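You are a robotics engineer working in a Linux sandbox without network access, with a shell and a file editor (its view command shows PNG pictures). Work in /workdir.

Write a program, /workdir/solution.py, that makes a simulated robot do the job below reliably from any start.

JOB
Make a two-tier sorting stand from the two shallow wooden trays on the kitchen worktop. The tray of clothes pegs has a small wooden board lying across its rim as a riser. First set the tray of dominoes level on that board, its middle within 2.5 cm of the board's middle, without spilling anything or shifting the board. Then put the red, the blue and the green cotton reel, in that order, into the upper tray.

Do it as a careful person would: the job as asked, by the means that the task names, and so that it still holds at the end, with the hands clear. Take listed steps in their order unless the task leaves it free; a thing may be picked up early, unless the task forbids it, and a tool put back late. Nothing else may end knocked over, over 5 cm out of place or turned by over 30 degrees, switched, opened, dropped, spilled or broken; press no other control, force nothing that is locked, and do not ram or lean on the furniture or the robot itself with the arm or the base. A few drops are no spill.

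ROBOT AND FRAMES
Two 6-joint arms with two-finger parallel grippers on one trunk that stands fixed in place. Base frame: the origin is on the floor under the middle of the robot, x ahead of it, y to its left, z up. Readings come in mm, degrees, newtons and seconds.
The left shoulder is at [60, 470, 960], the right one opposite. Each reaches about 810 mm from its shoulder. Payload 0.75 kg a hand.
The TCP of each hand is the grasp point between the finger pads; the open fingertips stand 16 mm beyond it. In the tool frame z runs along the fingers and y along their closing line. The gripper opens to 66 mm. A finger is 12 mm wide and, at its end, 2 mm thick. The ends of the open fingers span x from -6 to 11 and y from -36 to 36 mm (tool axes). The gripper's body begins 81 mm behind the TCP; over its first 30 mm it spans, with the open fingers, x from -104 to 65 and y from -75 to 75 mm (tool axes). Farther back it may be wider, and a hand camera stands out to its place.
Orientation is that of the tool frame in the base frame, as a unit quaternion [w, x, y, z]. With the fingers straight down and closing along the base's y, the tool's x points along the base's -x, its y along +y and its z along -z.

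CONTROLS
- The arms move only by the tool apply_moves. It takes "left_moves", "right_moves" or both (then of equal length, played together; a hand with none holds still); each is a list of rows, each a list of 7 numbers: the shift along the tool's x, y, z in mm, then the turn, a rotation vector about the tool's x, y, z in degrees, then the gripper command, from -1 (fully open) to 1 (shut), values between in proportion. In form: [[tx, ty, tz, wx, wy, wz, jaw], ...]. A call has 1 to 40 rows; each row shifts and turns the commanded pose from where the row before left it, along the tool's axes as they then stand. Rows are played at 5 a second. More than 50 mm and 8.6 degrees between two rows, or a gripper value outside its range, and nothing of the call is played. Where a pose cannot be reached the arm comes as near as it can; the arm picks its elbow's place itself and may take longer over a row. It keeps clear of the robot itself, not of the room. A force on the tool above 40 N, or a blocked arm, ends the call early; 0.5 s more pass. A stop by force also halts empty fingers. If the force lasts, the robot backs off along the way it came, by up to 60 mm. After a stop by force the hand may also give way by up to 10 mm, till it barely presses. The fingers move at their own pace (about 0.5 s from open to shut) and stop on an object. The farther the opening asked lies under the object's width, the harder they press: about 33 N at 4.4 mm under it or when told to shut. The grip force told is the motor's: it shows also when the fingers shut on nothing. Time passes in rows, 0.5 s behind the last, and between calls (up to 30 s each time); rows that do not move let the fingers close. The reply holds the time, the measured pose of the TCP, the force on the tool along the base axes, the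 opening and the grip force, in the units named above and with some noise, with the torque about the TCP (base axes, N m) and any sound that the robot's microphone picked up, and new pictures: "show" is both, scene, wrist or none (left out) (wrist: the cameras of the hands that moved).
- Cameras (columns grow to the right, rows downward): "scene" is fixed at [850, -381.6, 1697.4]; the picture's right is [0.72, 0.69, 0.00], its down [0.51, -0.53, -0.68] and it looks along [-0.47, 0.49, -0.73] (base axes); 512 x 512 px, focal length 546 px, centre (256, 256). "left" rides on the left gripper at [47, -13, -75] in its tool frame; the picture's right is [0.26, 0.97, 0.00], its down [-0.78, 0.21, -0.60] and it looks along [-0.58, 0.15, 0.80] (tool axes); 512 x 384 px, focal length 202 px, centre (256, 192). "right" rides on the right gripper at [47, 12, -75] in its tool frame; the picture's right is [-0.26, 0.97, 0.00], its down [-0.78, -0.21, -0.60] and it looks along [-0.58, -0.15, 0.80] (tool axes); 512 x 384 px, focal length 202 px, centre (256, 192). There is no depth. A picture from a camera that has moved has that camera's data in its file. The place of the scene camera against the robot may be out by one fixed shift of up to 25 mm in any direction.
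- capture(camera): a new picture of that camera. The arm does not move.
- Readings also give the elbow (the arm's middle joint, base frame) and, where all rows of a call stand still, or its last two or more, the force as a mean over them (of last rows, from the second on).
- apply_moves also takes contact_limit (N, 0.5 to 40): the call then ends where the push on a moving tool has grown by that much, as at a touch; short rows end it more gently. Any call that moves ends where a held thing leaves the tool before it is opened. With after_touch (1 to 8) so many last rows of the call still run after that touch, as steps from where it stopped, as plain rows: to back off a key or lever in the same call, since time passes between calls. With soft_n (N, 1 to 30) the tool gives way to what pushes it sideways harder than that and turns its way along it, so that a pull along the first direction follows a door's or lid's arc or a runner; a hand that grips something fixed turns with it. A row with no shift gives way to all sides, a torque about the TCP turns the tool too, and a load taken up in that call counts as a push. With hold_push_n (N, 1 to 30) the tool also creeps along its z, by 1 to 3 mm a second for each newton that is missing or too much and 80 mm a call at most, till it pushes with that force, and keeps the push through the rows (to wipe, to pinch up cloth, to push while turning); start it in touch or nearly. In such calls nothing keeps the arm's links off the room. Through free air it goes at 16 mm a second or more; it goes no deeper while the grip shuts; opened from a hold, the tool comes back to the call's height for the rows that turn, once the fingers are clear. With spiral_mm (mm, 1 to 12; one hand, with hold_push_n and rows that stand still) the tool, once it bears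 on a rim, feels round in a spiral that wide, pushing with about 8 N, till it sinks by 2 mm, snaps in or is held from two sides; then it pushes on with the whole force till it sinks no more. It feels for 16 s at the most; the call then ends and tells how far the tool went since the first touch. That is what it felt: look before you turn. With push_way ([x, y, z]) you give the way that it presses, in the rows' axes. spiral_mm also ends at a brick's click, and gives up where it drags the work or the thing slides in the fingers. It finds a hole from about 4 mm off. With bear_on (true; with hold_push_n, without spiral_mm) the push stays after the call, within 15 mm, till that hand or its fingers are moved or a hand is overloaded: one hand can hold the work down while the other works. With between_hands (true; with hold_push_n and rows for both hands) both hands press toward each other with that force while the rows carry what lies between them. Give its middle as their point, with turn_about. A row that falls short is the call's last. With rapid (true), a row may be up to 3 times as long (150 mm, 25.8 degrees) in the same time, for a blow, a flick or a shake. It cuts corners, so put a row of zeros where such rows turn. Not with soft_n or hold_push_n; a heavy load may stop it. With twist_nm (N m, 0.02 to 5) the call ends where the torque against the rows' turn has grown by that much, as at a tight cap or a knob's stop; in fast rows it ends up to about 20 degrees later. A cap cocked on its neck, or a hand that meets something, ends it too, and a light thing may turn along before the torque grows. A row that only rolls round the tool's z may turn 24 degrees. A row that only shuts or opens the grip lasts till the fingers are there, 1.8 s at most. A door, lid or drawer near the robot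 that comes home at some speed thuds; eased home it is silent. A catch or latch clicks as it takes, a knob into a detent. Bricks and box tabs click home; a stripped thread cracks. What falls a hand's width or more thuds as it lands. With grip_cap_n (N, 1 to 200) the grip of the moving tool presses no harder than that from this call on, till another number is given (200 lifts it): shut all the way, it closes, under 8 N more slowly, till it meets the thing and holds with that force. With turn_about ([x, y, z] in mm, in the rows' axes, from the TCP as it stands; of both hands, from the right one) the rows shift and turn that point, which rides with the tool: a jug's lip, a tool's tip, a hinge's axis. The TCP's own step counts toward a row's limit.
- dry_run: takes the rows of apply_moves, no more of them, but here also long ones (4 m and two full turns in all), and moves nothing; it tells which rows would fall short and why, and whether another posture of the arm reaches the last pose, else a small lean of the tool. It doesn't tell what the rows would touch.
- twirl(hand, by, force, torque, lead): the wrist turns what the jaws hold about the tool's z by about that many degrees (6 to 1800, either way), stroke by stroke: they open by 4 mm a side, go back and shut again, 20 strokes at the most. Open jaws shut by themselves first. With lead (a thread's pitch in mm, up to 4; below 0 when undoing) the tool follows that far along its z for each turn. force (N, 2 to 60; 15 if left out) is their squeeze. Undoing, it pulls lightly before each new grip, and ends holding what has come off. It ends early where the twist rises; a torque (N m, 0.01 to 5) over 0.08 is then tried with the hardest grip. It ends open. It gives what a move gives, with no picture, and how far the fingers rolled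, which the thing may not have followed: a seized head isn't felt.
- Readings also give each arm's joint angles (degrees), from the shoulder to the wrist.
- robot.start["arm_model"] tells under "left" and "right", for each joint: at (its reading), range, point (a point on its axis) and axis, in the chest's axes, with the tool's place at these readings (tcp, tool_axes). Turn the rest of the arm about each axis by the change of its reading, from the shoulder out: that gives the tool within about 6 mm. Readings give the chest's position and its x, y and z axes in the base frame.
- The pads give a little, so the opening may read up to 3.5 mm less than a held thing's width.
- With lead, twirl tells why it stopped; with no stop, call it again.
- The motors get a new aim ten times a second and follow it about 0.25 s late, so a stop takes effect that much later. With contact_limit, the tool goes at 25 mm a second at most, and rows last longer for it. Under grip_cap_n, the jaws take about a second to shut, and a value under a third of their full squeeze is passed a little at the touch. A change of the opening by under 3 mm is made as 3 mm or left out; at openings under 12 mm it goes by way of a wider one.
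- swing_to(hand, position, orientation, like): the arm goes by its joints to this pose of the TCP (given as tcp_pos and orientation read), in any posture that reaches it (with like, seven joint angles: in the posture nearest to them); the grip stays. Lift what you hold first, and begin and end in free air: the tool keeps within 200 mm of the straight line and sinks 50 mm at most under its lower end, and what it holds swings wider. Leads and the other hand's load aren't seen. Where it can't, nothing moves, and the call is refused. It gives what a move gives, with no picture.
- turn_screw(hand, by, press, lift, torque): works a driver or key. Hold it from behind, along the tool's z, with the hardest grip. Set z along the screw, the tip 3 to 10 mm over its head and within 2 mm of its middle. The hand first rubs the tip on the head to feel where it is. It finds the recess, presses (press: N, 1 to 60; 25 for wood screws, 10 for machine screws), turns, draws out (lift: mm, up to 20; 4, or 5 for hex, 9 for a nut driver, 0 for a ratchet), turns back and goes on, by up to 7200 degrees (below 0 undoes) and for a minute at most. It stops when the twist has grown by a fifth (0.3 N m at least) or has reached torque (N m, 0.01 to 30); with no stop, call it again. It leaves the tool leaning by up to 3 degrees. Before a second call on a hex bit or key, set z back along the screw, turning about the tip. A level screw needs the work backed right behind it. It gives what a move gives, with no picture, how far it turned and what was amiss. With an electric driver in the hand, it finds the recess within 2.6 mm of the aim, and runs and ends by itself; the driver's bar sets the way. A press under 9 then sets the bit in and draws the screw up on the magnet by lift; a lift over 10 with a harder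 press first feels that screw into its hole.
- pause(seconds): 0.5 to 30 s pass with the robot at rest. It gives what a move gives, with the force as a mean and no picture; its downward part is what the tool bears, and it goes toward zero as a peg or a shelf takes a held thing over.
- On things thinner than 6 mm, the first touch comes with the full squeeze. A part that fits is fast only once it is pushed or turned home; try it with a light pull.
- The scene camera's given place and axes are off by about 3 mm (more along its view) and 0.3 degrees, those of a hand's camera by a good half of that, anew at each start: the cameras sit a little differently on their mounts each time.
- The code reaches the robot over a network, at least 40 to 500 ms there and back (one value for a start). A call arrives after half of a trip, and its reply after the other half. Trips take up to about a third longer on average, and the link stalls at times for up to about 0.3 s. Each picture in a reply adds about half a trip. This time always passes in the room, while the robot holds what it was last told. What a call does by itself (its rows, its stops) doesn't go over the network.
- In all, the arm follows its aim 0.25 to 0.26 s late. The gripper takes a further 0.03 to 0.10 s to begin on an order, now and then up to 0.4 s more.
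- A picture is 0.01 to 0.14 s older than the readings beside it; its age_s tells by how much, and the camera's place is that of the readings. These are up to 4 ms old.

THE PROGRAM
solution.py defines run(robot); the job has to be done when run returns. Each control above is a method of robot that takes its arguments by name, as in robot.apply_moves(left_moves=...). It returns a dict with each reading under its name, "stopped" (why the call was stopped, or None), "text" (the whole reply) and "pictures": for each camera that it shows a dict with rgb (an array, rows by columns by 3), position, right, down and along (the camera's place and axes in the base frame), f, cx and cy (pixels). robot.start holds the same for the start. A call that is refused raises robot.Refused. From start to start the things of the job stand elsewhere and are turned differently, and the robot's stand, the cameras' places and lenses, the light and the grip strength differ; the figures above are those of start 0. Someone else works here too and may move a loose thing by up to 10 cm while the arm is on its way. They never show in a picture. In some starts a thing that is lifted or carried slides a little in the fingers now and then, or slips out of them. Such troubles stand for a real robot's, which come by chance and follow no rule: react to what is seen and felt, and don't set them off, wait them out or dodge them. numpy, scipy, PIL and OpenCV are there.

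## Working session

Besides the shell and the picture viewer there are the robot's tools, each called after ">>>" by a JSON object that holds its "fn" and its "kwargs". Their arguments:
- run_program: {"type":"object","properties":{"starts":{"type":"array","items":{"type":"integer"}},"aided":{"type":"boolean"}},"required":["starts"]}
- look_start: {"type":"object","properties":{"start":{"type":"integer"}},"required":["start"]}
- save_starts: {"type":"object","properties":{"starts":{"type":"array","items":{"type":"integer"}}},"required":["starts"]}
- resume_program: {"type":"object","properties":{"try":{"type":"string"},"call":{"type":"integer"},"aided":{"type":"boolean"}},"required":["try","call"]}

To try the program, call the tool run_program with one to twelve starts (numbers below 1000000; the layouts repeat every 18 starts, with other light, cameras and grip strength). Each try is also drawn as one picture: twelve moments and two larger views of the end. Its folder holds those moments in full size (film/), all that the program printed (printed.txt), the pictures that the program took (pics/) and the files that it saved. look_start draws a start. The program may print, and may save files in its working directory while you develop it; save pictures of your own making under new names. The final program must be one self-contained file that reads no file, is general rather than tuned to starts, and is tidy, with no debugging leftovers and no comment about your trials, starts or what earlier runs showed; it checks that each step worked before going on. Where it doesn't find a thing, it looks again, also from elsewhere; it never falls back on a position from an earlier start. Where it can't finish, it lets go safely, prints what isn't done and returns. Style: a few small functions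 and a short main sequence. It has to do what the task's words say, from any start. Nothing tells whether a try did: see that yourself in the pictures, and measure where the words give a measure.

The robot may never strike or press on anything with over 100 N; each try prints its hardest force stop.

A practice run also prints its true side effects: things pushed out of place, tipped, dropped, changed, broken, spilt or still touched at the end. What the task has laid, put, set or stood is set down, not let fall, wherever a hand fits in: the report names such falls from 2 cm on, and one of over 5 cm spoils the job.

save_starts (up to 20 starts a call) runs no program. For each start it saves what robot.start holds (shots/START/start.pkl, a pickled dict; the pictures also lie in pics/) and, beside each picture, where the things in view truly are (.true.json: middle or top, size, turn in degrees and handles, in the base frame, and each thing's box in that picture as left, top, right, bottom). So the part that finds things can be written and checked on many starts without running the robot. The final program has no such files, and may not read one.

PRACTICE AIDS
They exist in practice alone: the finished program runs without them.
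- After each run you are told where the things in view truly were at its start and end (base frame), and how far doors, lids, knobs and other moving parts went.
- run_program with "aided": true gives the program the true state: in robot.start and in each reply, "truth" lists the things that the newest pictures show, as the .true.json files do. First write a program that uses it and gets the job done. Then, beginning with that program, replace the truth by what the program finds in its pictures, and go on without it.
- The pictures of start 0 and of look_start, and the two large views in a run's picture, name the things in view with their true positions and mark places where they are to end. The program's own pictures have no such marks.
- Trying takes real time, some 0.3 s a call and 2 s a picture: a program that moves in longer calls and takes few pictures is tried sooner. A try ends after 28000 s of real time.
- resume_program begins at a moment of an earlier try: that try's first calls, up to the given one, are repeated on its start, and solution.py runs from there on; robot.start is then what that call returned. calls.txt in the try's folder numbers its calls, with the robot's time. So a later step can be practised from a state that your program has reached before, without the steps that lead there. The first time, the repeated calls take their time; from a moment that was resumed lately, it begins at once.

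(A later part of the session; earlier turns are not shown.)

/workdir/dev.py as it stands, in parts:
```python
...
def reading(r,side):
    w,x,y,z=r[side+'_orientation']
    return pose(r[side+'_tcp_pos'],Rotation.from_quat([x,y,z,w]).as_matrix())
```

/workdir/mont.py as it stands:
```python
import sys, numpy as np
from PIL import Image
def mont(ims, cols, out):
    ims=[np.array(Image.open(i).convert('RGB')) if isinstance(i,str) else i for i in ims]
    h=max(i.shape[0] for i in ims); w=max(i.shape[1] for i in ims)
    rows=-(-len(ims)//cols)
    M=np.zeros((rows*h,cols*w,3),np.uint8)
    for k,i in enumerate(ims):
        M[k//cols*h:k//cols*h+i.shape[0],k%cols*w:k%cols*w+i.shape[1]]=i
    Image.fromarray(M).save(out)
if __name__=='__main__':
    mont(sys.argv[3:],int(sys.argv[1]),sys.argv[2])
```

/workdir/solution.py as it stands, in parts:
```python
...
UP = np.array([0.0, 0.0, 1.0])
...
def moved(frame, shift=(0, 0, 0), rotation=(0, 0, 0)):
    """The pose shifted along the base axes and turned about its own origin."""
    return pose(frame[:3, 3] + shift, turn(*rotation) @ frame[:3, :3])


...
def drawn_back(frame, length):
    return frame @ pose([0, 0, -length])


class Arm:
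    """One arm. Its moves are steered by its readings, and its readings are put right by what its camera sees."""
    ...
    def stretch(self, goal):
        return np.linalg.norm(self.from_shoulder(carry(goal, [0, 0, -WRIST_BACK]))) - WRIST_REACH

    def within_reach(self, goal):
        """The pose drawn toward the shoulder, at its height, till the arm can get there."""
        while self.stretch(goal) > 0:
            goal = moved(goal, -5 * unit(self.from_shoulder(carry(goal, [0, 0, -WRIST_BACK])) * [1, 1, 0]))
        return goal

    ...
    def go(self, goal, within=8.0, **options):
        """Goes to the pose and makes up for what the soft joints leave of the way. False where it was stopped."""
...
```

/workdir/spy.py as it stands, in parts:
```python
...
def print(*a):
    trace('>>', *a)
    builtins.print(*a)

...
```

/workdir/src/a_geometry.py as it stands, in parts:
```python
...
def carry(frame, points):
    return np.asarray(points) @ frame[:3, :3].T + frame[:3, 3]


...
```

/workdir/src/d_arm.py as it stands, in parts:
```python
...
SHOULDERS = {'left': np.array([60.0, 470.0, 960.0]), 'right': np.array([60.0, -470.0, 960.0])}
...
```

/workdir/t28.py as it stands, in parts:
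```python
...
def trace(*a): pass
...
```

View /workdir/dbg/m2018.png

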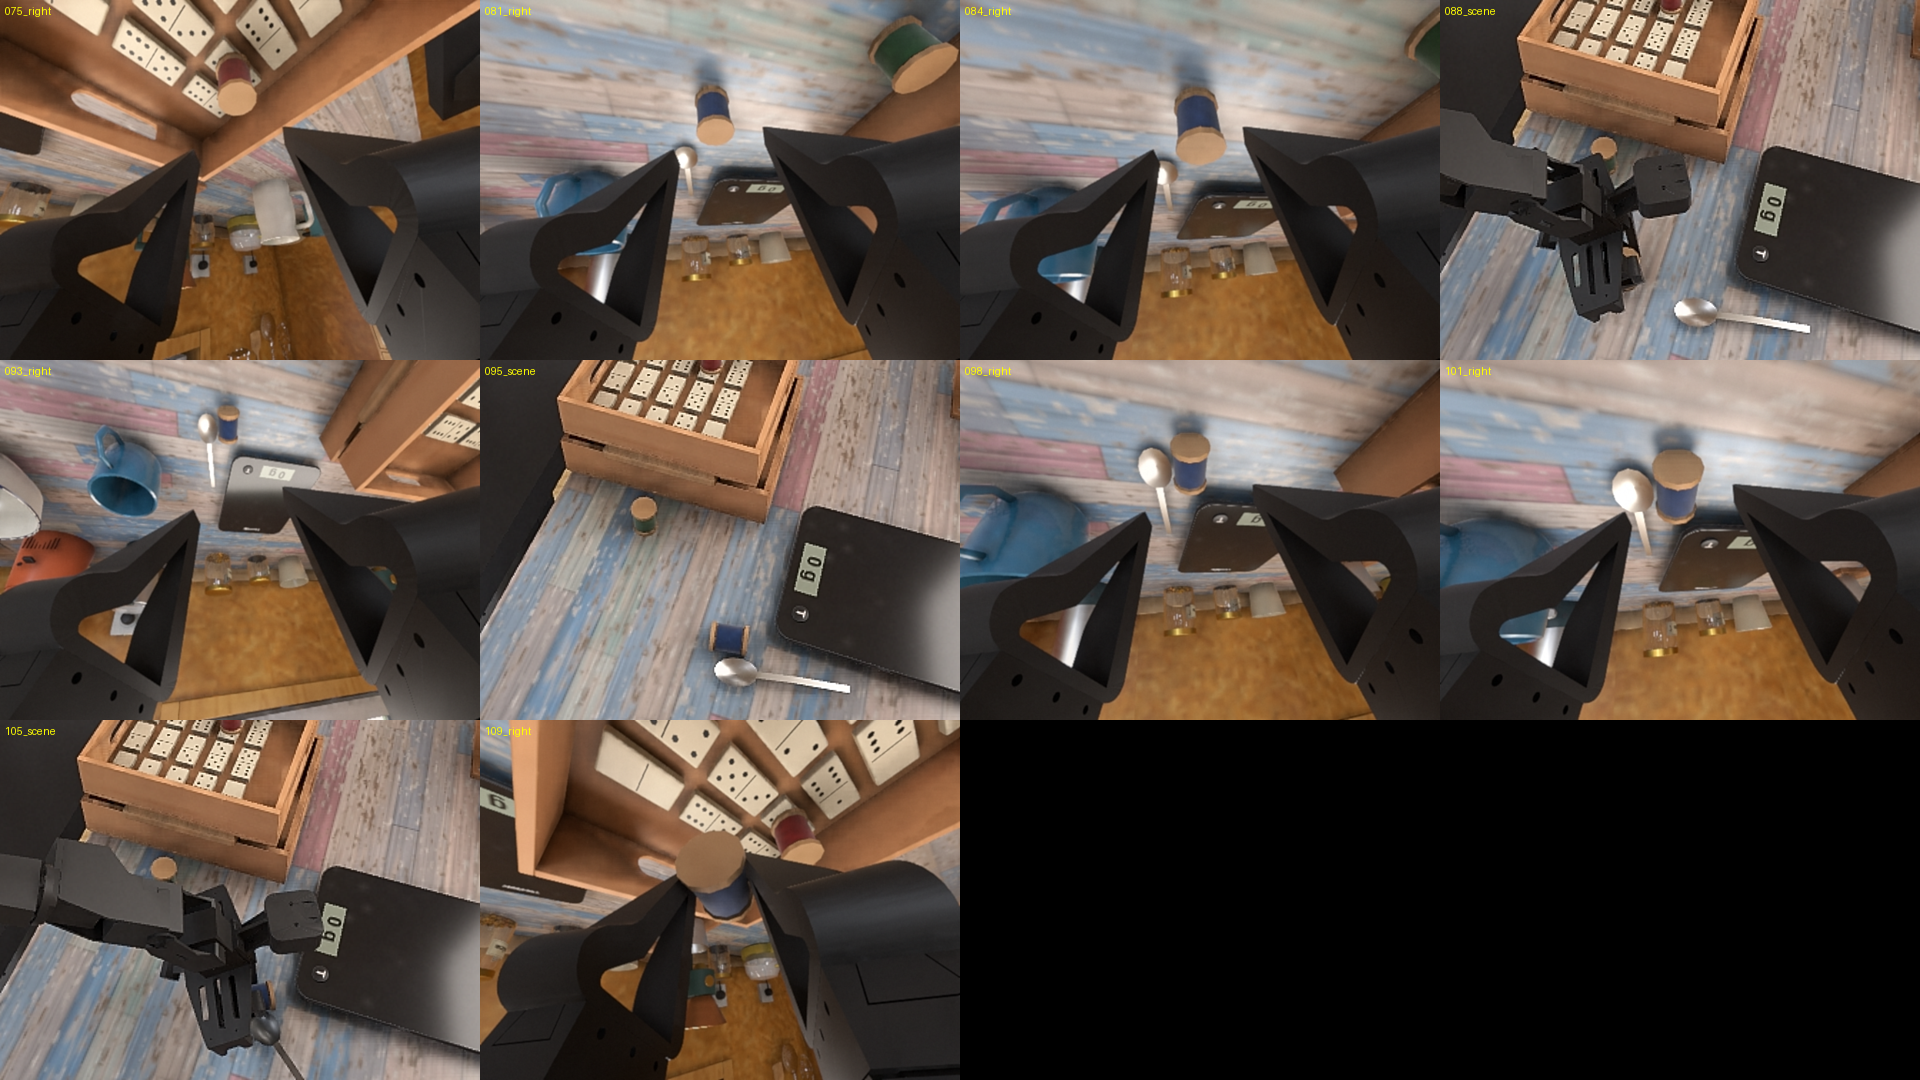

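View /workdir/runs/027_start2015/film.png

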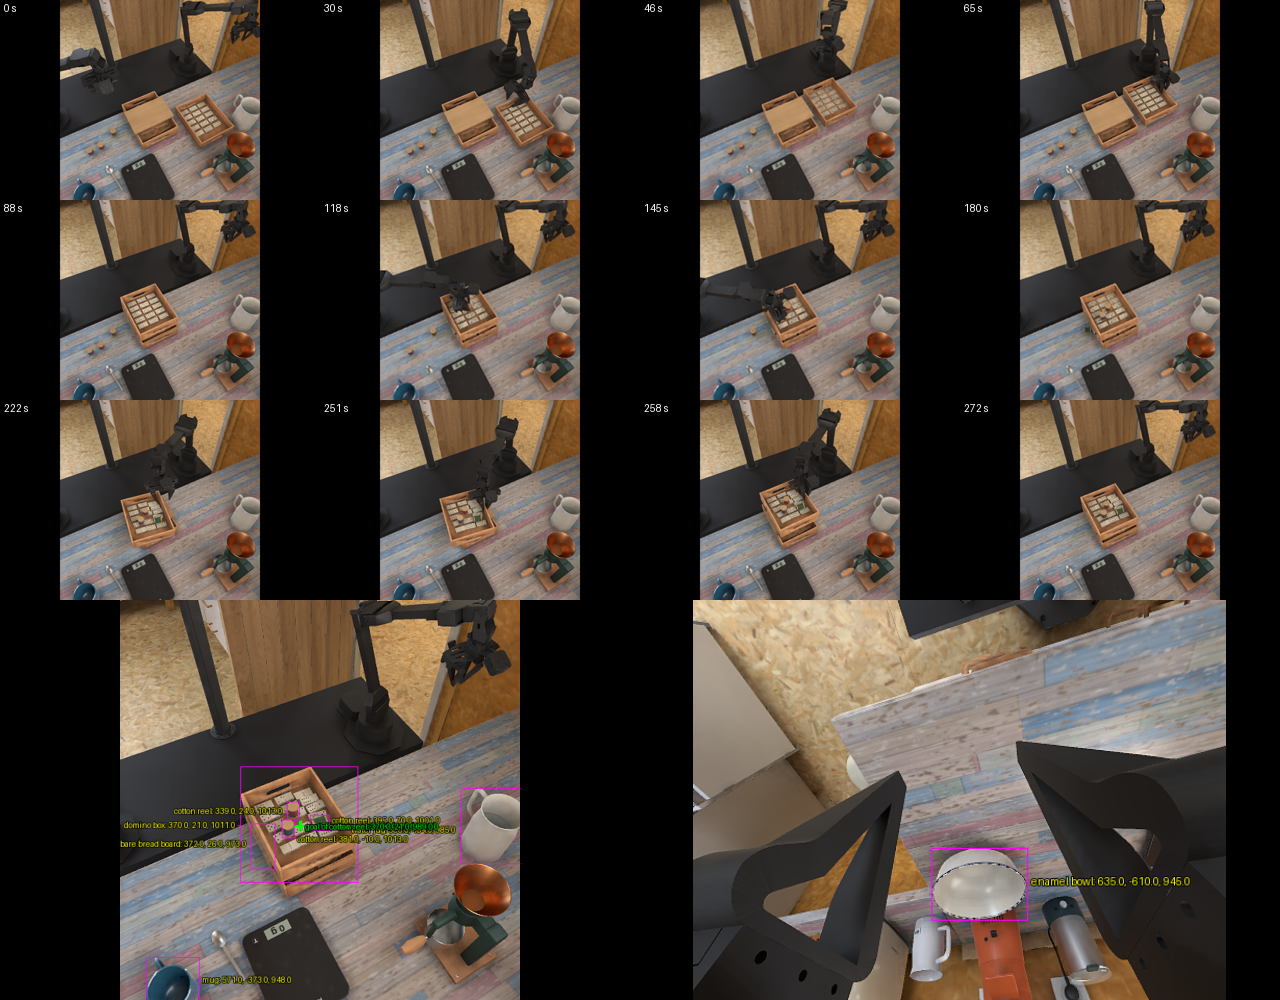

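```bash
cd /workdir; cat runs/027_start2015/calls.txt | awk '{printf "%s:%s:%s ", $1,$2,substr($4,1,3)}'; echo; ls runs/027_start2015/pics | grep png | sed 's/.png//' | tr '\n' ' '; python3 -c "
import pickle
s=pickle.load(open('shots/0/start.pkl','rb'))
for j in s['arm_model']['right']['joints'] if 'joints' in s['arm_model']['right'] else [s['arm_model']['right']]: print(j)"
```

```text
1:1.1:swi 2:3.5:swi 3:3.6:cap 4:20.1:app 5:20.2:cap 6:20.4:cap 7:24.8:app 8:26.2:app 9:27.2:app 10:27.3:cap 11:30.4:app 12:30.5:cap 13:32.0:app 14:33.4:app 15:33.5:cap 16:37.0:app 17:38.4:app 18:40.2:app 19:40.3:cap 20:41.8:app 21:46.2:app 22:46.3:cap 23:46.5:cap 24:48.1:app 25:49.5:app 26:50.5:app 27:50.6:cap 28:53.9:app 29:54.0:cap 30:55.7:app 31:56.7:app 32:57.7:app 33:59.1:app 34:59.3:cap 35:59.5:cap 36:61.6:app 37:61.7:cap 38:63.9:app 39:64.0:cap 40:65.1:cap 41:67.5:app 42:67.6:cap 43:68.6:cap 44:73.6:app 45:73.7:cap 46:74.9:cap 47:76.3:app 48:77.5:app 49:78.5:app 50:80.3:app 51:81.3:app 52:82.5:app 53:84.3:app 54:85.3:app 55:87.7:swi 56:87.8:cap 57:88.3:cap 58:93.1:app 59:93.2:cap 60:96.5:app 61:97.9:app 62:98.0:cap 63:100.4:app 64:100.5:cap 65:103.3:app 66:104.7:app 67:104.7:cap 68:107.3:app 69:110.0:app 70:111.2:app 71:112.1:app 72:112.2:cap 73:113.9:app 74:115.5:app 75:116.5:app 76:117.5:app 77:118.6:app 78:120.0:app 79:121.8:app 80:122.8:app 81:122.9:cap 82:126.0:app 83:127.0:app 84:128.4:app 85:129.4:app 86:129.4:cap 87:131.8:app 88:132.8:app 89:132.8:cap 90:135.3:app 91:136.7:app 92:136.8:cap 93:139.3:app 94:142.3:app 95:143.3:app 96:143.4:cap 97:145.0:app 98:146.2:app 99:147.2:app 100:148.6:app 101:150.4:app 102:150.5:cap 103:153.0:app 104:154.1:app 105:155.6:app 106:156.7:app 107:156.8:cap 108:158.3:app 109:158.4:cap 110:160.3:app 111:161.7:app 112:161.8:cap 113:164.6:app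 114:166.2:app 115:168.0:app 116:168.1:cap 117:170.4:swi 118:170.5:cap 119:173.5:app 120:174.5:app 121:174.6:cap 122:175.9:app 123:177.5:app 124:178.4:app 125:178.5:cap 126:179.8:app 127:181.8:app 128:182.8:app 129:182.9:cap 130:184.5:app 131:187.1:app 132:188.7:app 133:188.7:cap 134:190.6:app 135:191.0:cap 136:193.1:app 137:194.1:app 138:195.1:app 139:196.4:app 140:197.4:app 141:198.4:app 142:198.5:cap 143:200.7:app 144:202.5:app 145:203.7:app 146:203.8:cap 147:205.6:app 148:207.2:app 149:208.6:app 150:209.9:app 151:210.0:cap 152:211.3:app 153:213.7:swi 154:213.9:cap 155:214.3:cap 156:219.1:app 157:220.0:app 158:221.0:app 159:222.1:app 160:222.2:cap 161:223.7:app 162:224.9:app 163:226.7:app 164:226.8:cap 165:228.2:app 166:229.2:app 167:230.2:app 168:230.2:cap 169:233.6:app 170:235.1:app 171:236.1:app 172:236.2:cap 173:238.1:app 174:239.1:app 175:240.1:app 176:241.1:app 177:242.5:app 178:242.6:cap 179:243.0:cap 180:245.0:app 181:245.1:cap 182:247.2:app 183:247.3:cap 184:249.5:app 185:249.6:cap 186:250.5:cap 187:252.0:app 188:252.1:cap 189:252.9:cap 190:255.1:app 191:255.2:cap 192:257.2:app 193:257.2:cap 194:258.1:cap 195:259.3:app 196:260.5:app 197:261.7:app 198:262.7:app 199:264.1:app 200:265.1:app 201:266.5:app 202:268.3:app 203:269.3:app 204:271.7:swi 205:271.8:cap 
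000_left 000_right 000_scene 003_scene 006_scene 007_left 012_scene 014_scene 017_scene 022_scene 026_scene 027_left 031_scene 033_scene 039_scene 040_left 042_left 044_left 045_scene 047_left 048_scene 051_left 052_scene 064_scene 065_scene 067_right 071_right 073_right 077_scene 083_right 093_right 099_right 103_right 106_scene 110_right 117_right 123_right 125_right 129_scene 133_right 136_scene 139_right 143_right 148_right 152_right 155_right 162_scene 166_right 172_right 175_scene 176_scene 181_scene 185_scene 189_scene 193_scene 199_scene 200_left 202_left 204_left 206_left 207_scene 209_left 210_scene 212_left 214_left 215_scene 227_scene {'at': [59.9, 15.94, 0.0, 50.76, -0.05, 114.06, 59.8], 'range': [[-175.0, 175.0], [-104.0, 70.0], [0.0, 0.0], [2.0, 178.0], [-175.0, 175.0], [-105.0, 126.0], [-175.0, 175.0]], 'point': [[60.0, -470.0, -48.0], [60.0, -470.0, 0.0], [60.0, -470.0, 0.0], [130.0, -349.2, 272.1], [222.2, -190.3, 351.2], [268.2, -110.8, 390.8], [267.6, -112.1, 286.1]], 'axis': [[0.0, 0.0, 1.0], [-0.8651, 0.5016, 0.0], [0.0, 0.0, 0.0], [-0.8651, 0.5016, 0.0], [0.4607, 0.7945, 0.3956], [-0.8649, 0.5019, -0.0008], [-0.006, -0.0118, -0.9999]], 'slides': [False, False, False, False, False, False, False], 'tcp': [267.1, -113.2, 191.1], 'tool_axes': [[-1.0, -0.0004, 0.0052], [-0.0005, 0.9999, -0.0118], [-0.0052, -0.0118, -0.9999]]}
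```

```bash
cd /workdir; cat > mm.py <<'E'
import sys
from PIL import Image, ImageDraw
d=sys.argv[1]+'/pics/'; crop=tuple(map(int,sys.argv[2].split(',')))
names=sys.argv[3:]
W=Image.new('RGB',(4*440,((len(names)+3)//4)*330))
for i,n in enumerate(names):
    n=n.replace('s','_scene').replace('r','_right') if 'l' not in n else n.replace('l','_left')
    im=Image.open(d+n+'.png').convert('RGB')
    if 'scene' in n: im=im.crop(crop)
    im=im.resize((440,330),Image.BICUBIC); ImageDraw.Draw(im).text((5,5),n,fill=(255,255,0)); W.paste(im,((i%4)*440,(i//4)*330))
W.save('dbg/mm.png')
E
python3 mm.py runs/027_start2015 60,180,360,405 129s 133r 136s 139r 143r 148r 152r 155r 162s 166r 172r 175s
```

```text
(no output)
```

View /workdir/dbg/mm.png

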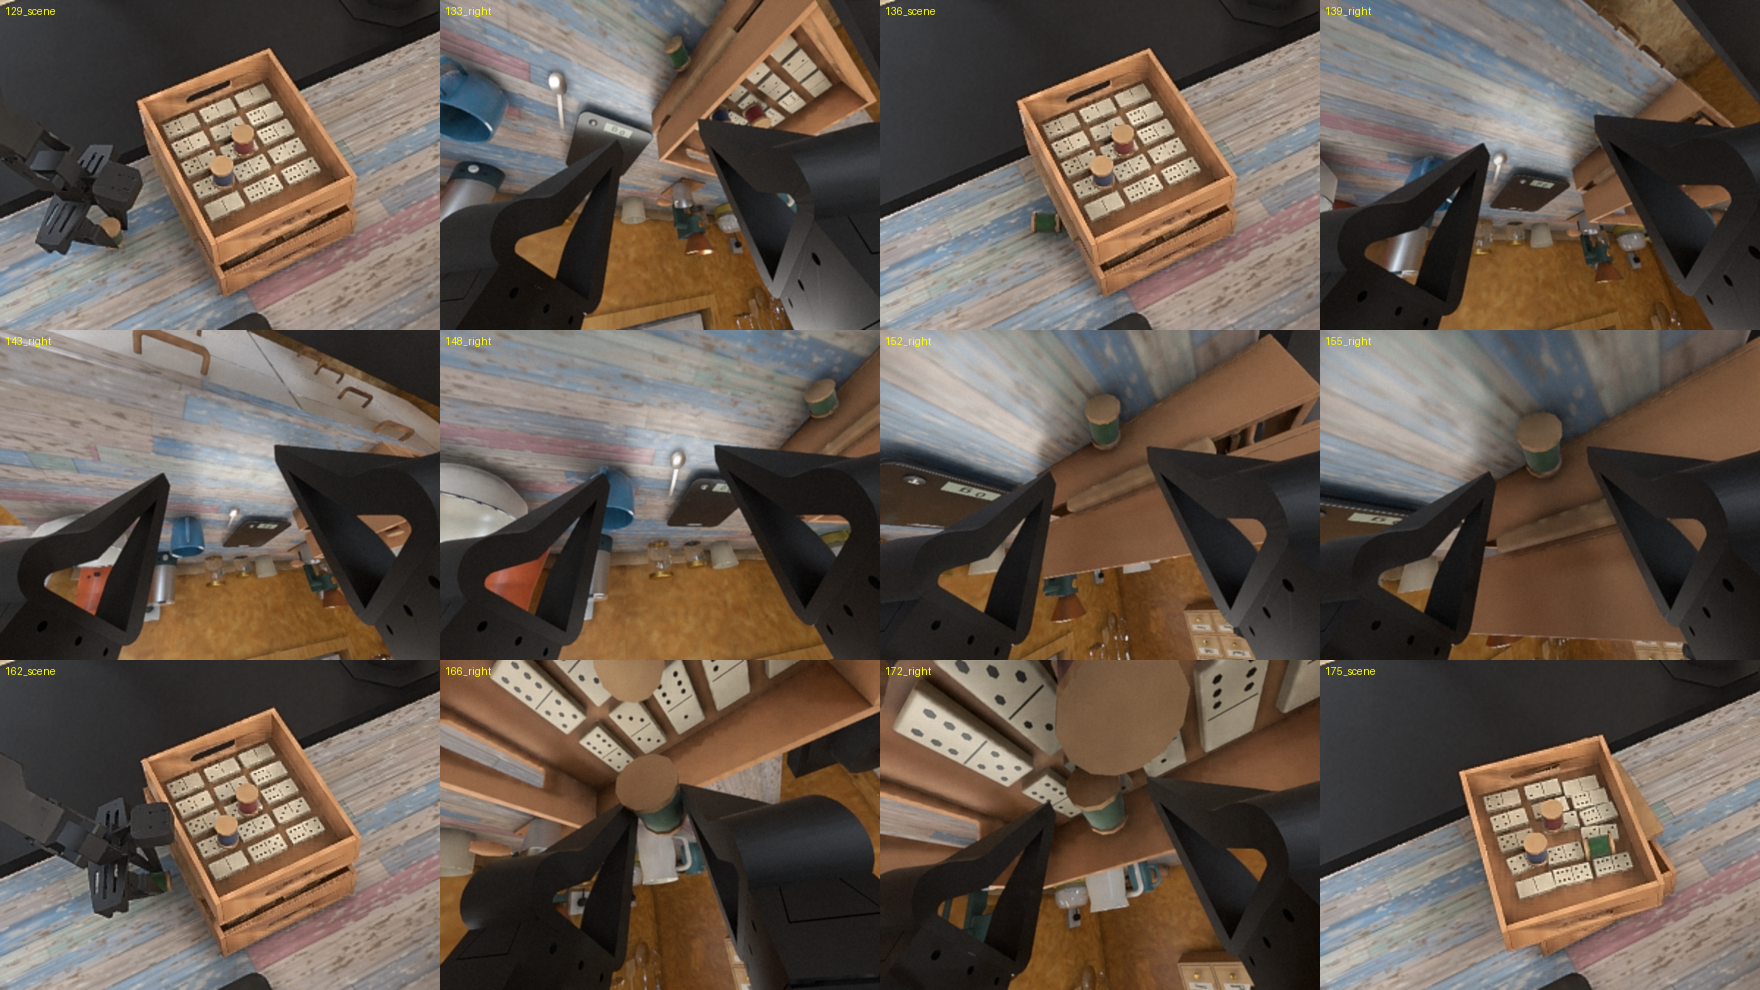

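```bash
cd /workdir; cp solution.py final_v2.py; cp -r src src_old5; cat build.sh spy.py rep.py; ./build.sh; python3 - <<'E'
import json,numpy as np
np.set_printoptions(precision=2,suppress=True)
for n in (152,155,166,172):
    p=json.load(open(f'runs/027_start2015/pics/{n}_right.json')); print(n,{k:p[k] for k in ('position','along','down')})
E
```

```text
#!/bin/bash
# dev build
cd /workdir
cat src/[a-y]_*.py spy.py src/z_main.py > solution.py
cat >> solution.py <<'EOT'


_run = run
def run(robot):
    import traceback
    try:
        _run(Spy(robot))
    except Exception:
        trace(traceback.format_exc()); print("CRASH")
EOT
python3 -c "import ast;ast.parse(open('solution.py').read())"

import pickle, builtins
np.set_printoptions(precision=1, suppress=True, linewidth=220)
TRACE = open('trace.txt', 'w')

def trace(*a):
    builtins.print(*a, file=TRACE, flush=True)

def print(*a):
    trace('>>', *a)
    builtins.print(*a)

class Spy:
    """Development wrapper: logs each call with the truth."""
    def __init__(self, robot):
        self._r, self.start, self.Refused, self.n, self.truth, self.log = robot, robot.start, robot.Refused, 0, {}, []
        self._truth(robot.start)
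    def _truth(self, r):
        tr = r.get('truth') or []
        for name in {t['name'] for t in tr}:
            self.truth[name] = [t for t in tr if t['name'] == name]
    def tray(self):
        t = self.truth.get('domino box')
        return '' if not t else 'TRAY %s yaw %d tilt %s' % (np.array(t[0]['centre']).astype(int), t[0]['yaw'] + 90, t[0]['tilt'])
    def reels(self):
        return ' '.join('%s%s' % (np.array(t['centre']).astype(int), 't%d' % t['tilt'] if t['tilt'] else '') for t in self.truth.get('cotton reel', []))
    def __getattr__(self, name):
        def call(**kw):
            r = getattr(self._r, name)(**kw)
            self.n += 1
            self._truth(r)
            self.log.append((self.n, name, {k: v for k, v in kw.items() if not k.endswith('moves')}, {k: v for k, v in r.items() if k not in ('pictures', 'text')}))
            side = kw.get('hand') or ('left' if 'left_moves' in kw else 'right' if 'right_moves' in kw else None)
            if side and side + '_tcp_pos' in r:
                w, x, y, z = r[side + '_orientation']
                R = Rotation.from_quat([x, y, z, w]).as_matrix()
                extra = self.tray() if side == 'left' else self.reels()
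                trace(' #%d %.0fs %s' % (self.n, r['time_s'], side[0]), np.round(r[side + '_tcp_pos']).astype(int), 'z', np.round(R[:, 2] * 57.3).astype(int), 'F', np.round(r[side + '_ft_force']).astype(int),
                      'op', r[side + '_opening'], round(r[side + '_finger_force']), ('STOP ' + r['stopped'][:70]) if r['stopped'] else '', extra)
                known = ('time_s', 'left', 'right', 'chest')
                for line in r['text'].split('\n'):
                    if not line.startswith(known + ('stop',)): trace('      TEXT', line)
            else:
                trace(' #%d %s' % (self.n, name), kw.get('camera', ''), self.tray() if name == 'pause' else '')
            pickle.dump(self.log, open('log.pkl', 'wb'))
            return r
        return call
"""Per-run digest from the aided truth."""
import sys,pickle,glob,re,numpy as np
for d in sorted(glob.glob('runs/%s_start*'%sys.argv[1]),key=lambda d:int(d.split('start')[1])):
    log=pickle.load(open(d+'/log.pkl','rb')); tr=open(d+'/trace.txt').read()
    first={};last={};notes=[];up=None;prev=None;maxtilt=0;rel=[]
    for n,name,kw,r in log:
        for t in r.get('truth') or []:
            if t['name']!='cotton reel': first.setdefault(t['name'],t); last[t['name']]=t
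        if 'domino box' in last: maxtilt=max(maxtilt,last['domino box']['tilt'])
        if r.get('stopped'): notes.append('#%d %s'%(n,r['stopped'][17:62]))
        if 'right_opening' in r:
            if up is None and 'right_moves' not in kw and name=='apply_moves' and r['right_tcp_pos'][1]>-450 and 'domino box' in last and last['domino box']['centre'][2]>1000: up=np.array(last['domino box']['centre'])
            reels=[t for t in r.get('truth') or [] if t['name']=='cotton reel']
            if reels and prev is not None and prev[0]>10 and r['right_finger_force']<3: rel.append('%d'%(prev[1]-1013))
            if reels: prev=(r['right_finger_force'],min(reels,key=lambda t:np.linalg.norm(np.array(t['centre'])-r['right_tcp_pos']))['centre'][2])
    s='%s L%d'%(d.split('start')[1],int(d.split('start')[1])%18)
    if 'domino box' in last:
        b0,b1,t1=(np.array(x['centre']) for x in (first['bare bread board'],last['bare bread board'],last['domino box']))
        s+=' off %s board %s nudged %s maxtilt %d release %s'%((t1-b1)[:2].astype(int),(b1-b0)[:2].astype(int),None if up is None else (t1-up)[:2].astype(int),maxtilt,','.join(rel))
    dep=re.findall(r'watch (\S+).*depth (\S+)',tr)
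    s+=' depth %s corr>%s'%('/'.join(x[1] for x in dep),min([x[0] for x in dep],default='-'))
    s+=' slide %s'%','.join(x.split()[-1].split('.')[0] for x in re.findall(r'slide \w+ \S+ \[(.*)\]',tr))
    s+=' plans %d'%len(re.findall(r'^plan',tr,re.M))+' '+' '.join(re.findall(r'^>> (.*)',tr,re.M))
    print(s,notes or '')
152 {'position': [318.1, -210.2, 1039.9], 'along': [0.4803, 0.7922, -0.3764], 'down': [0.2792, 0.2687, 0.9219]}
155 {'position': [321.8, -189.4, 999.5], 'along': [0.473, 0.7932, -0.3838], 'down': [0.2852, 0.2743, 0.9184]}
166 {'position': [333.7, 9.2, 1122.1], 'along': [0.463, 0.8006, -0.3803], 'down': [0.2754, 0.2779, 0.9203]}
172 {'position': [349.8, 12.8, 1065.0], 'along': [0.4508, 0.7901, -0.4155], 'down': [0.3042, 0.3016, 0.9036]}
```

>>> {"fn": "run_program", "kwargs": {"starts": [2015], "aided": true}}

```text
start 2015: the program ran to its end; ended at 176 s after 125 calls; force stops 1, the hardest at 40 N; side effects: none; picture: runs/028_start2015/film.png
truly, at the start (base frame, mm): domino box middle [510.0, 268.0, 935.0], turned -90.0 degrees; bare bread board middle [370.0, 20.0, 973.0], turned -90.0 degrees; cotton reel middle [394.0, -253.0, 924.0], turned 140.0 degrees; cotton reel middle [396.0, -308.0, 924.0], turned 22.0 degrees; cotton reel middle [353.0, -174.0, 924.0], turned -47.0 degrees; clothes peg middle [264.0, -23.0, 916.0], turned -86.0 degrees; clothes peg middle [290.0, -25.0, 916.0], turned -86.0 degrees; clothes peg middle [319.0, -25.0, 916.0], turned -94.0 degrees; peg box middle [370.0, 20.0, 935.0], turned -90.0 degrees; clothes peg middle [264.0, 62.0, 916.0], turned -95.0 degrees; clothes peg middle [292.0, 62.0, 916.0], turned -85.0 degrees; clothes peg middle [430.0, -21.0, 916.0], turned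 -94.0 degrees; clothes peg middle [319.0, 63.0, 916.0], turned -96.0 degrees; clothes peg middle [462.0, -21.0, 916.0], turned -88.0 degrees; clothes peg middle [434.0, 63.0, 916.0], turned -92.0 degrees; clothes peg middle [462.0, 62.0, 916.0], turned -85.0 degrees
truly, at the end (base frame, mm): domino box middle [371.0, 20.0, 1011.0], turned -90.0 degrees; bare bread board middle [370.0, 20.0, 973.0], turned -90.0 degrees; cotton reel middle [357.0, 29.0, 1013.0], turned 119.0 degrees; cotton reel middle [385.0, -24.0, 1013.0], turned 71.0 degrees; cotton reel middle [387.0, 66.0, 1013.0], turned -27.0 degrees; water jug middle [586.0, 454.0, 985.0], turned -10.0 degrees; batter jug middle [578.0, 722.0, 965.0], turned 20.0 degrees; mug middle [571.0, -373.0, 948.0], turned -170.0 degrees; enamel bowl middle [635.0, -610.0, 945.0], turned 180.0 degrees
truly, parts that move: kitchen scale tare button slides from 0 (shut) to 2 (open) mm: -0 at the start, -0 to -0 on the way, -0 at the end
Done.
```

```bash
cd /workdir; tail -75 runs/028_start2015/trace.txt | cut -c1-210; grep -n STOP runs/028_start2015/trace.txt | cut -c1-250
```

```text
plan blue 14
 #82 124s r [ 372 -313 1140] z [ 25  10 -51] F [12  9 10] op 48.4 0  [ 357   29 1013] [ 353 -174  924]
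 #83 125s r [ 368 -313 1118] z [ 24   9 -51] F [11  5 10] op 48.4 0  [ 357   29 1013] [ 353 -174  924]
 #84 126s r [ 368 -314 1009] z [ 25  10 -51] F [0 0 7] op 48.4 0  [ 357   29 1013] [ 353 -174  924]
 #85 127s r [ 369 -314  998] z [ 23   9 -52] F [-3 -3  3] op 48.4 0  [ 357   29 1013] [ 353 -174  924]
 #86 capture right 
close blue [ 5.2 -3.1  0. ] 0.99 
on worktop? blue [ 375.  -314.1  930.2] 0.97
on worktop? green [ 326.3 -174.6  930.2] 1.00
 #87 129s r [ 389 -306  970] z [ 23   9 -52] F [-2  0  6] op 48.4 0  [ 357   29 1013] [ 396 -308  924] [ 353 -174  924]
 #88 capture right 
close blue [ 4.6 -3.   0. ] 1.00 
on worktop? blue [ 374.4 -314.2  930.2] 1.00
on worktop? green [ 326.3 -173.1  930.2] 0.52
 #89 132s r [ 403 -300  933] z [ 23   9 -51] F [2 1 9] op 48.4 0  [ 357   29 1013] [ 396 -308  924] [ 353 -174  924]
 #90 133s r [ 404 -300  933] z [ 23  10 -51] F [-3  0  6] op 26.4 31  [ 357   29 1013] [ 396 -309  924] [ 353 -174  924]
 #91 capture scene 
   fit 0.93 257
   fit 0.74 104
follow base [344.3  15.8 911.2] tray [346.   17.8 987.2] [-0.   0.  -0.2]
put [ 17.9 -36.1  42. ]
 #92 136s r [ 405 -299 1098] z [ 22   9 -52] F [ -2  -1 -10] op 26.4 31  [ 357   29 1013] [ 396 -307 1089]t2 [ 353 -174  924]
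 #93 138s r [ 392  -13 1127] z [  9  25 -51] F [-19 -24 -18] op 26.4 31  [ 357   29 1013] [ 393  -29 1121]t3 [ 353 -174  924]
 #94 139s r [ 395   -7 1066] z [  8  22 -52] F [21 26 11] op 26.4 31  [ 357   29 1013] [ 395  -24 1061]t1 [ 353 -174  924]
 #95 140s r [ 391  -11 1085] z [  9  24 -51] F [20 25 11] op 26.4 31  [ 357   29 1013] [ 391  -28 1080]t2 [ 353 -174  924]
 #96 capture right 
domino [-6.  0.  0.] 0.83 cramp 0
slide blue 0.79 [ 1.5 -1.6 -1. ]
 #97 142s r [ 386   -6 1059] z [  9  24 -51] F [16 20  9] op 26.4 30  [ 357   29 1013] [ 386  -22 1054]t1 [ 353 -174  924]
 #98 144s r [ 385   -5 1033] z [  9  24 -51] F [18 22  7] op 26.4 31  [ 357   29 1013] [ 386  -21 1028]t2 [ 353 -174  924]
 #99 145s r [ 385   -5 1021] z [  9  24 -51] F [17 21  6] op 25.7 28  [ 357   29 1013] [ 385  -22 1016] [ 353 -174  924]
 #100 146s r [ 384   -5 1021] z [  9  24 -51] F [ 5  5 -4] op 47.7 0  [ 357   29 1013] [ 385  -24 1013] [ 353 -174  924]
 #101 148s r [ 378  -28 1102] z [  9  23 -52] F [ 0 -2 -9] op 47.7 0  [ 357   29 1013] [ 385  -24 1013] [ 353 -174  924]
 #102 capture right 
in tray? blue [ 10.1 -45.7  32. ] 0.52
plan green 14
 #103 150s r [ 330 -190 1133] z [ 24  20 -48] F [10 11 10] op 47.7 0  [ 357   29 1013] [ 385  -24 1013] [ 353 -174  924]
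 #104 151s r [ 328 -192 1120] z [ 23  20 -49] F [ 7  9 10] op 47.7 0  [ 357   29 1013] [ 385  -24 1013] [ 353 -174  924]
 #105 153s r [ 328 -194 1008] z [ 23  20 -48] F [2 0 8] op 47.7 0  [ 357   29 1013] [ 385  -24 1013] [ 353 -174  924]
 #106 154s r [ 329 -192  994] z [ 22  19 -49] F [-3 -4  3] op 47.7 0  [ 357   29 1013] [ 385  -24 1013] [ 353 -174  924]
 #107 capture right 
close green [2.  2.5 0. ] 1.00 
on worktop? green [ 328.6 -174.   930.2] 1.00
 #108 156s r [ 342 -177  962] z [ 22  19 -49] F [ -9 -11  -1] op 47.7 0  [ 357   29 1013] [ 385  -24 1013] [ 353 -174  924]
 #109 157s r [ 345 -174  966] z [ 22  19 -49] F [ -8 -10  -1] op 47.7 0  [ 357   29 1013] [ 385  -24 1013] [ 353 -174  924]
 #110 capture right 
close green [1. 2. 0.] 1.00 
on worktop? green [ 327.9 -174.5  930.2] 1.00
 #111 159s r [ 356 -160  934] z [ 22  19 -49] F [ -9 -11   1] op 47.7 0  [ 357   29 1013] [ 385  -24 1013] [ 353 -174  924]
 #112 160s r [ 357 -159  935] z [ 23  20 -49] F [-6 -4  2] op 26.1 31  [ 357   29 1013] [ 385  -24 1013] [ 354 -173  924]
 #113 capture scene 
   fit 0.94 259
   fit 0.75 105
follow base [344.3  15.9 911.2] tray [346.   17.8 987.2] [-0.   0.  -0.2]
put [ 0.2 54.  42. ]
 #114 163s r [ 360 -154 1099] z [ 22  19 -50] F [  0   0 -10] op 26.1 31  [ 357   29 1013] [ 385  -24 1013] [ 356 -168 1089]t2
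 #115 165s r [ 354   45 1129] z [ 18  26 -48] F [-14 -27 -18] op 26.1 31  [ 357   29 1013] [ 385  -24 1013] [ 354   29 1120]t2
 #116 166s r [ 372   80 1084] z [ 17  25 -49] F [-12 -22 -11] op 26.1 31  [ 357   29 1013] [ 385  -24 1013] [ 372   64 1075]t1
 #117 capture right 
domino [15. -3.  0.] 0.98 cramp 6
slide green 0.99 [ 1.4 -0.7 -1.9]
 #118 168s r [ 388   84 1050] z [ 17  24 -49] F [11 21  9] op 26.1 31  [ 357   29 1013] [ 385  -24 1013] [ 387   68 1041]t1
 #119 169s r [ 389   84 1030] z [ 16  24 -49] F [-11 -20  -6] op 26.1 31 STOP stopped in row 3 (right hand): the force on the tool passed its limit  [ 357   29 1013] [ 385  -24 1013] [ 389   68 1022]t1
 #120 170s r [ 389   84 1024] z [ 16  24 -50] F [ 9 14  8] op 48.1 0  [ 357   29 1013] [ 385  -24 1013] [ 387   66 1013]
 #121 172s r [ 367   47 1088] z [ 15  22 -51] F [ -2  -3 -10] op 48.1 0  [ 357   29 1013] [ 385  -24 1013] [ 387   66 1013]
 #122 capture right 
in tray? green [14.  50.9 32. ] 0.58
 #123 174s r [ 358   32 1118] z [ 15  22 -51] F [  0  -2 -10] op 48.1 0  [ 357   29 1013] [ 385  -24 1013] [ 387   66 1013]
 #124 176s r [ 265 -567 1165] z [ -1   0 -57] F [11 -5 10] op 48.1 0  [ 357   29 1013] [ 385  -24 1013] [ 387   66 1013]
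 #125 capture scene 
   fit 0.94 259
   fit 0.76 106
follow base [344.3  15.7 911.2] tray [346.   17.8 987.3] [-0.   0.  -0.2]
placed 2.7312342270023033
>> Done.
214: #119 169s r [ 389   84 1030] z [ 16  24 -49] F [-11 -20  -6] op 26.1 31 STOP stopped in row 3 (right hand): the force on the tool passed its limit  [ 357   29 1013] [ 385  -24 1013] [ 389   68 1022]t1
```

```bash
cd /workdir; cat mk_exp.py; cat > exp30.py <<'E'
def run(robot):
    r = robot.start
    trace({k: v for k, v in r.items() if k.startswith('right') or k in ('stopped', 'time_s')})
    arm = Arm(robot, 'right')
    arm.width = 58
    trace('stretch', arm.stretch(arm.tool))
    goal = arm.within_reach(moved(drawn_back(arm.tool, 65), 25 * UP))
    trace('goal', goal[:3, 3], arm.stretch(goal))
    for k in range(5):
        ok = arm.go(goal, 20, speed=80)
        trace(ok, arm.joints, arm.stretch(arm.tool))
        if ok:
            break
    robot.capture(camera='scene')
E
python3 mk_exp.py exp30.py; tail -30 solution.py
```

```text
import sys,glob
src=''.join(open(f).read() for f in sorted(glob.glob('src/[a-y]_*.py')))+open('spy.py').read()
open('solution.py','w').write(src+'\n'+open(sys.argv[1]).read())
            side = kw.get('hand') or ('left' if 'left_moves' in kw else 'right' if 'right_moves' in kw else None)
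            if side and side + '_tcp_pos' in r:
                w, x, y, z = r[side + '_orientation']
                R = Rotation.from_quat([x, y, z, w]).as_matrix()
                extra = self.tray() if side == 'left' else self.reels()
                trace(' #%d %.0fs %s' % (self.n, r['time_s'], side[0]), np.round(r[side + '_tcp_pos']).astype(int), 'z', np.round(R[:, 2] * 57.3).astype(int), 'F', np.round(r[side + '_ft_force']).astype(int),
                      'op', r[side + '_opening'], round(r[side + '_finger_force']), ('STOP ' + r['stopped'][:70]) if r['stopped'] else '', extra)
                known = ('time_s', 'left', 'right', 'chest')
                for line in r['text'].split('\n'):
                    if not line.startswith(known + ('stop',)): trace('      TEXT', line)
            else:
                trace(' #%d %s' % (self.n, name), kw.get('camera', ''), self.tray() if name == 'pause' else '')
            pickle.dump(self.log, open('log.pkl', 'wb'))
            return r
        return call

def run(robot):
    r = robot.start
    trace({k: v for k, v in r.items() if k.startswith('right') or k in ('stopped', 'time_s')})
    arm = Arm(robot, 'right')
    arm.width = 58
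    trace('stretch', arm.stretch(arm.tool))
    goal = arm.within_reach(moved(drawn_back(arm.tool, 65), 25 * UP))
    trace('goal', goal[:3, 3], arm.stretch(goal))
    for k in range(5):
        ok = arm.go(goal, 20, speed=80)
        trace(ok, arm.joints, arm.stretch(arm.tool))
        if ok:
            break
    robot.capture(camera='scene')
```

>>> {"fn": "resume_program", "kwargs": {"try": "027_start2015", "call": 149, "aided": true}}

```text
start 2015: the program ran to its end; ended at 211 s after 2 calls; force stops 0; side effects: none; picture: runs/029_start2015/film.png
truly, at the start (base frame, mm): domino box middle [510.0, 268.0, 935.0], turned -90.0 degrees; bare bread board middle [370.0, 20.0, 973.0], turned -90.0 degrees; cotton reel middle [394.0, -253.0, 924.0], turned 140.0 degrees; cotton reel middle [396.0, -308.0, 924.0], turned 22.0 degrees; cotton reel middle [353.0, -174.0, 924.0], turned -47.0 degrees; clothes peg middle [264.0, -23.0, 916.0], turned -86.0 degrees; clothes peg middle [290.0, -25.0, 916.0], turned -86.0 degrees; clothes peg middle [319.0, -25.0, 916.0], turned -94.0 degrees; peg box middle [370.0, 20.0, 935.0], turned -90.0 degrees; clothes peg middle [264.0, 62.0, 916.0], turned -95.0 degrees; clothes peg middle [292.0, 62.0, 916.0], turned -85.0 degrees; clothes peg middle [430.0, -21.0, 916.0], turned -94.0 degrees; clothes peg middle [319.0, 63.0, 916.0], turned -96.0 degrees; clothes peg middle [462.0, -21.0, 916.0], turned -88.0 degrees; clothes peg middle [434.0, 63.0, 916.0], turned -92.0 degrees; clothes peg middle [462.0, 62.0, 916.0], turned -85.0 degrees
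truly, at the end (base frame, mm): domino box middle [372.0, 25.0, 1011.0], turned -90.0 degrees; bare bread board middle [372.0, 26.0, 973.0], turned -90.0 degrees; cotton reel middle [359.0, 30.0, 1013.0], turned 117.0 degrees; cotton reel middle [391.0, -15.0, 1013.0], turned 80.0 degrees; cotton reel middle [395.0, 84.0, 1008.0], turned -18.0 degrees; 3-5 domino middle [390.0, 26.0, 990.0], turned -90.0 degrees; 2-3 domino middle [354.0, 25.0, 990.0], turned -90.0 degrees; 3-3 domino middle [389.0, 82.0, 990.0], turned -90.0 degrees; 1-6 domino middle [353.0, 82.0, 990.0], turned -90.0 degrees; 5-6 domino middle [425.0, 25.0, 990.0], turned -90.0 degrees; 4-6 domino middle [424.0, 81.0, 990.0], turned -90.0 degrees; 1-2 domino middle [318.0, 26.0, 990.0], turned -90.0 degrees; 0-6 domino middle [319.0, 82.0, 990.0], turned -91.0 degrees; 4-4 domino middle [388.0, -30.0, 990.0], turned -90.0 degrees; 2-5 domino middle [351.0, -31.0, 990.0], turned -90.0 degrees; 0-0 domino middle [424.0, -30.0, 990.0], turned -91.0 degrees
truly, parts that move: kitchen scale tare button slides from 0 (shut) to 2 (open) mm: -0 at the start, -0 to -0 on the way, -0 at the end; top baking drawer slides from 0 (shut) to 420 (open) mm: 0 at the start, 0 to 0 on the way, 0 at the end
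```

```bash
cd /workdir; cat runs/029_start2015/trace.txt | cut -c1-600; python3 - <<'E'
import builtins; builtins.trace=lambda *a:None
from dev import *
rows=[]
for d in sorted(glob.glob('runs/0[12]*_start*')):
    try: log=pickle.load(open(d+'/log.pkl','rb'))
    except Exception: continue
    for n,name,kw,r in log:
        if name=='apply_moves' and 'right_tcp_pos' in r:
            for side in ('left','right'):
                R=reading(r,side); st=np.linalg.norm(carry(R,[0,0,-200])-SHOULDERS[side])-595
                rows.append((side=='right',st,np.linalg.norm(r[side+'_ft_force']),r[side+'_joint angles'][3], bool(r['stopped'] and side in r['stopped'] and 'force' in r['stopped'])))
                if rows[-1][-1]: print(d,n,side,'stretch %.0f'%st,'F %.0f'%rows[-1][2],kw,r[side+'_tcp_pos'])
rows=np.array(rows,float)
for s in (1,0):
  for lo in range(-80,30,10):
    m=(rows[:,0]==s)&(rows[:,1]>=lo)&(rows[:,1]<lo+10)
    if m.any(): print(s,lo,m.sum(),'F p50 %.0f p95 %.0f max %.0f'%tuple(np.percentile(rows[m,2],[50,95,100])),'elbow %.0f'%rows[m,3].mean(),'stops',rows[m,4].sum())
E
```

```text
{'stopped': None, 'time_s': 208.6, 'right_tcp_pos': [391.8, 90.7, 1016.1], 'right_orientation': [0.217, -0.561, 0.787, 0.139], 'right_ft_force': [-6.0, -8.8, -4.2], 'right_mean force': [-4.8, -6.77, -3.52], 'right_ft_torque': [-0.13, -0.04, -0.04], 'right_opening': 57.9, 'right_finger_force': 0.1, 'right_joint angles': [57.8, 47.6, 0.0, 28.7, 5.3, 74.3, -13.3], 'right_elbow': [199.0, -248.0, 1117.9], "right joints allow a turn about the tool's z of": [180.0, -160.0]}
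stretch 4.032191194226698
goal [ 371.6   48.1 1097.5] -0.6843755162374237
True [57.2, 37.1, 0.0, 34.7, 5.5, 79.8, -13.4] -1.8230058747074054
runs/010_start37 50 right stretch -5 F 31 {} [393.0, 54.1, 1031.7]
runs/014_start113 88 left stretch -58 F 3 {} [354.8, 27.6, 1004.4]
runs/020_start108 87 left stretch -3 F 11 {} [526.4, 80.0, 1004.6]
runs/021_start108 56 left stretch -42 F 20 {'contact_limit': 20} [473.0, 152.7, 1079.4]
runs/021_start108 66 left stretch -58 F 6 {'contact_limit': 20} [492.2, 153.7, 1028.9]
runs/021_start112 172 right stretch -89 F 11 {} [509.8, -145.4, 974.0]
runs/028_start2015 119 right stretch -0 F 24 {} [388.8, 84.0, 1030.0]
1 -80 95 F p50 11 p95 23 max 25 elbow 73 stops 0.0
1 -70 123 F p50 11 p95 24 max 26 elbow 69 stops 0.0
1 -60 171 F p50 13 p95 27 max 29 elbow 65 stops 0.0
1 -50 168 F p50 15 p95 29 max 31 elbow 61 stops 0.0
1 -40 142 F p50 21 p95 29 max 32 elbow 56 stops 0.0
1 -30 152 F p50 23 p95 33 max 35 elbow 51 stops 0.0
1 -20 166 F p50 25 p95 34 max 38 elbow 45 stops 0.0
1 -10 151 F p50 29 p95 36 max 40 elbow 38 stops 2.0
1 0 71 F p50 25 p95 36 max 38 elbow 27 stops 0.0
1 10 21 F p50 6 p95 16 max 16 elbow 15 stops 0.0
0 -80 58 F p50 16 p95 27 max 29 elbow 74 stops 0.0
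0 -70 55 F p50 13 p95 27 max 29 elbow 69 stops 0.0
0 -60 64 F p50 9 p95 29 max 36 elbow 66 stops 2.0
0 -50 35 F p50 16 p95 29 max 30 elbow 61 stops 1.0
0 -40 57 F p50 21 p95 33 max 35 elbow 57 stops 0.0
0 -30 39 F p50 20 p95 37 max 37 elbow 51 stops 0.0
0 -20 65 F p50 2 p95 26 max 38 elbow 47 stops 0.0
0 -10 14 F p50 27 p95 34 max 34 elbow 36 stops 1.0
0 0 10 F p50 22 p95 32 max 33 elbow 26 stops 0.0
0 10 11 F p50 6 p95 15 max 16 elbow 14 stops 0.0
```

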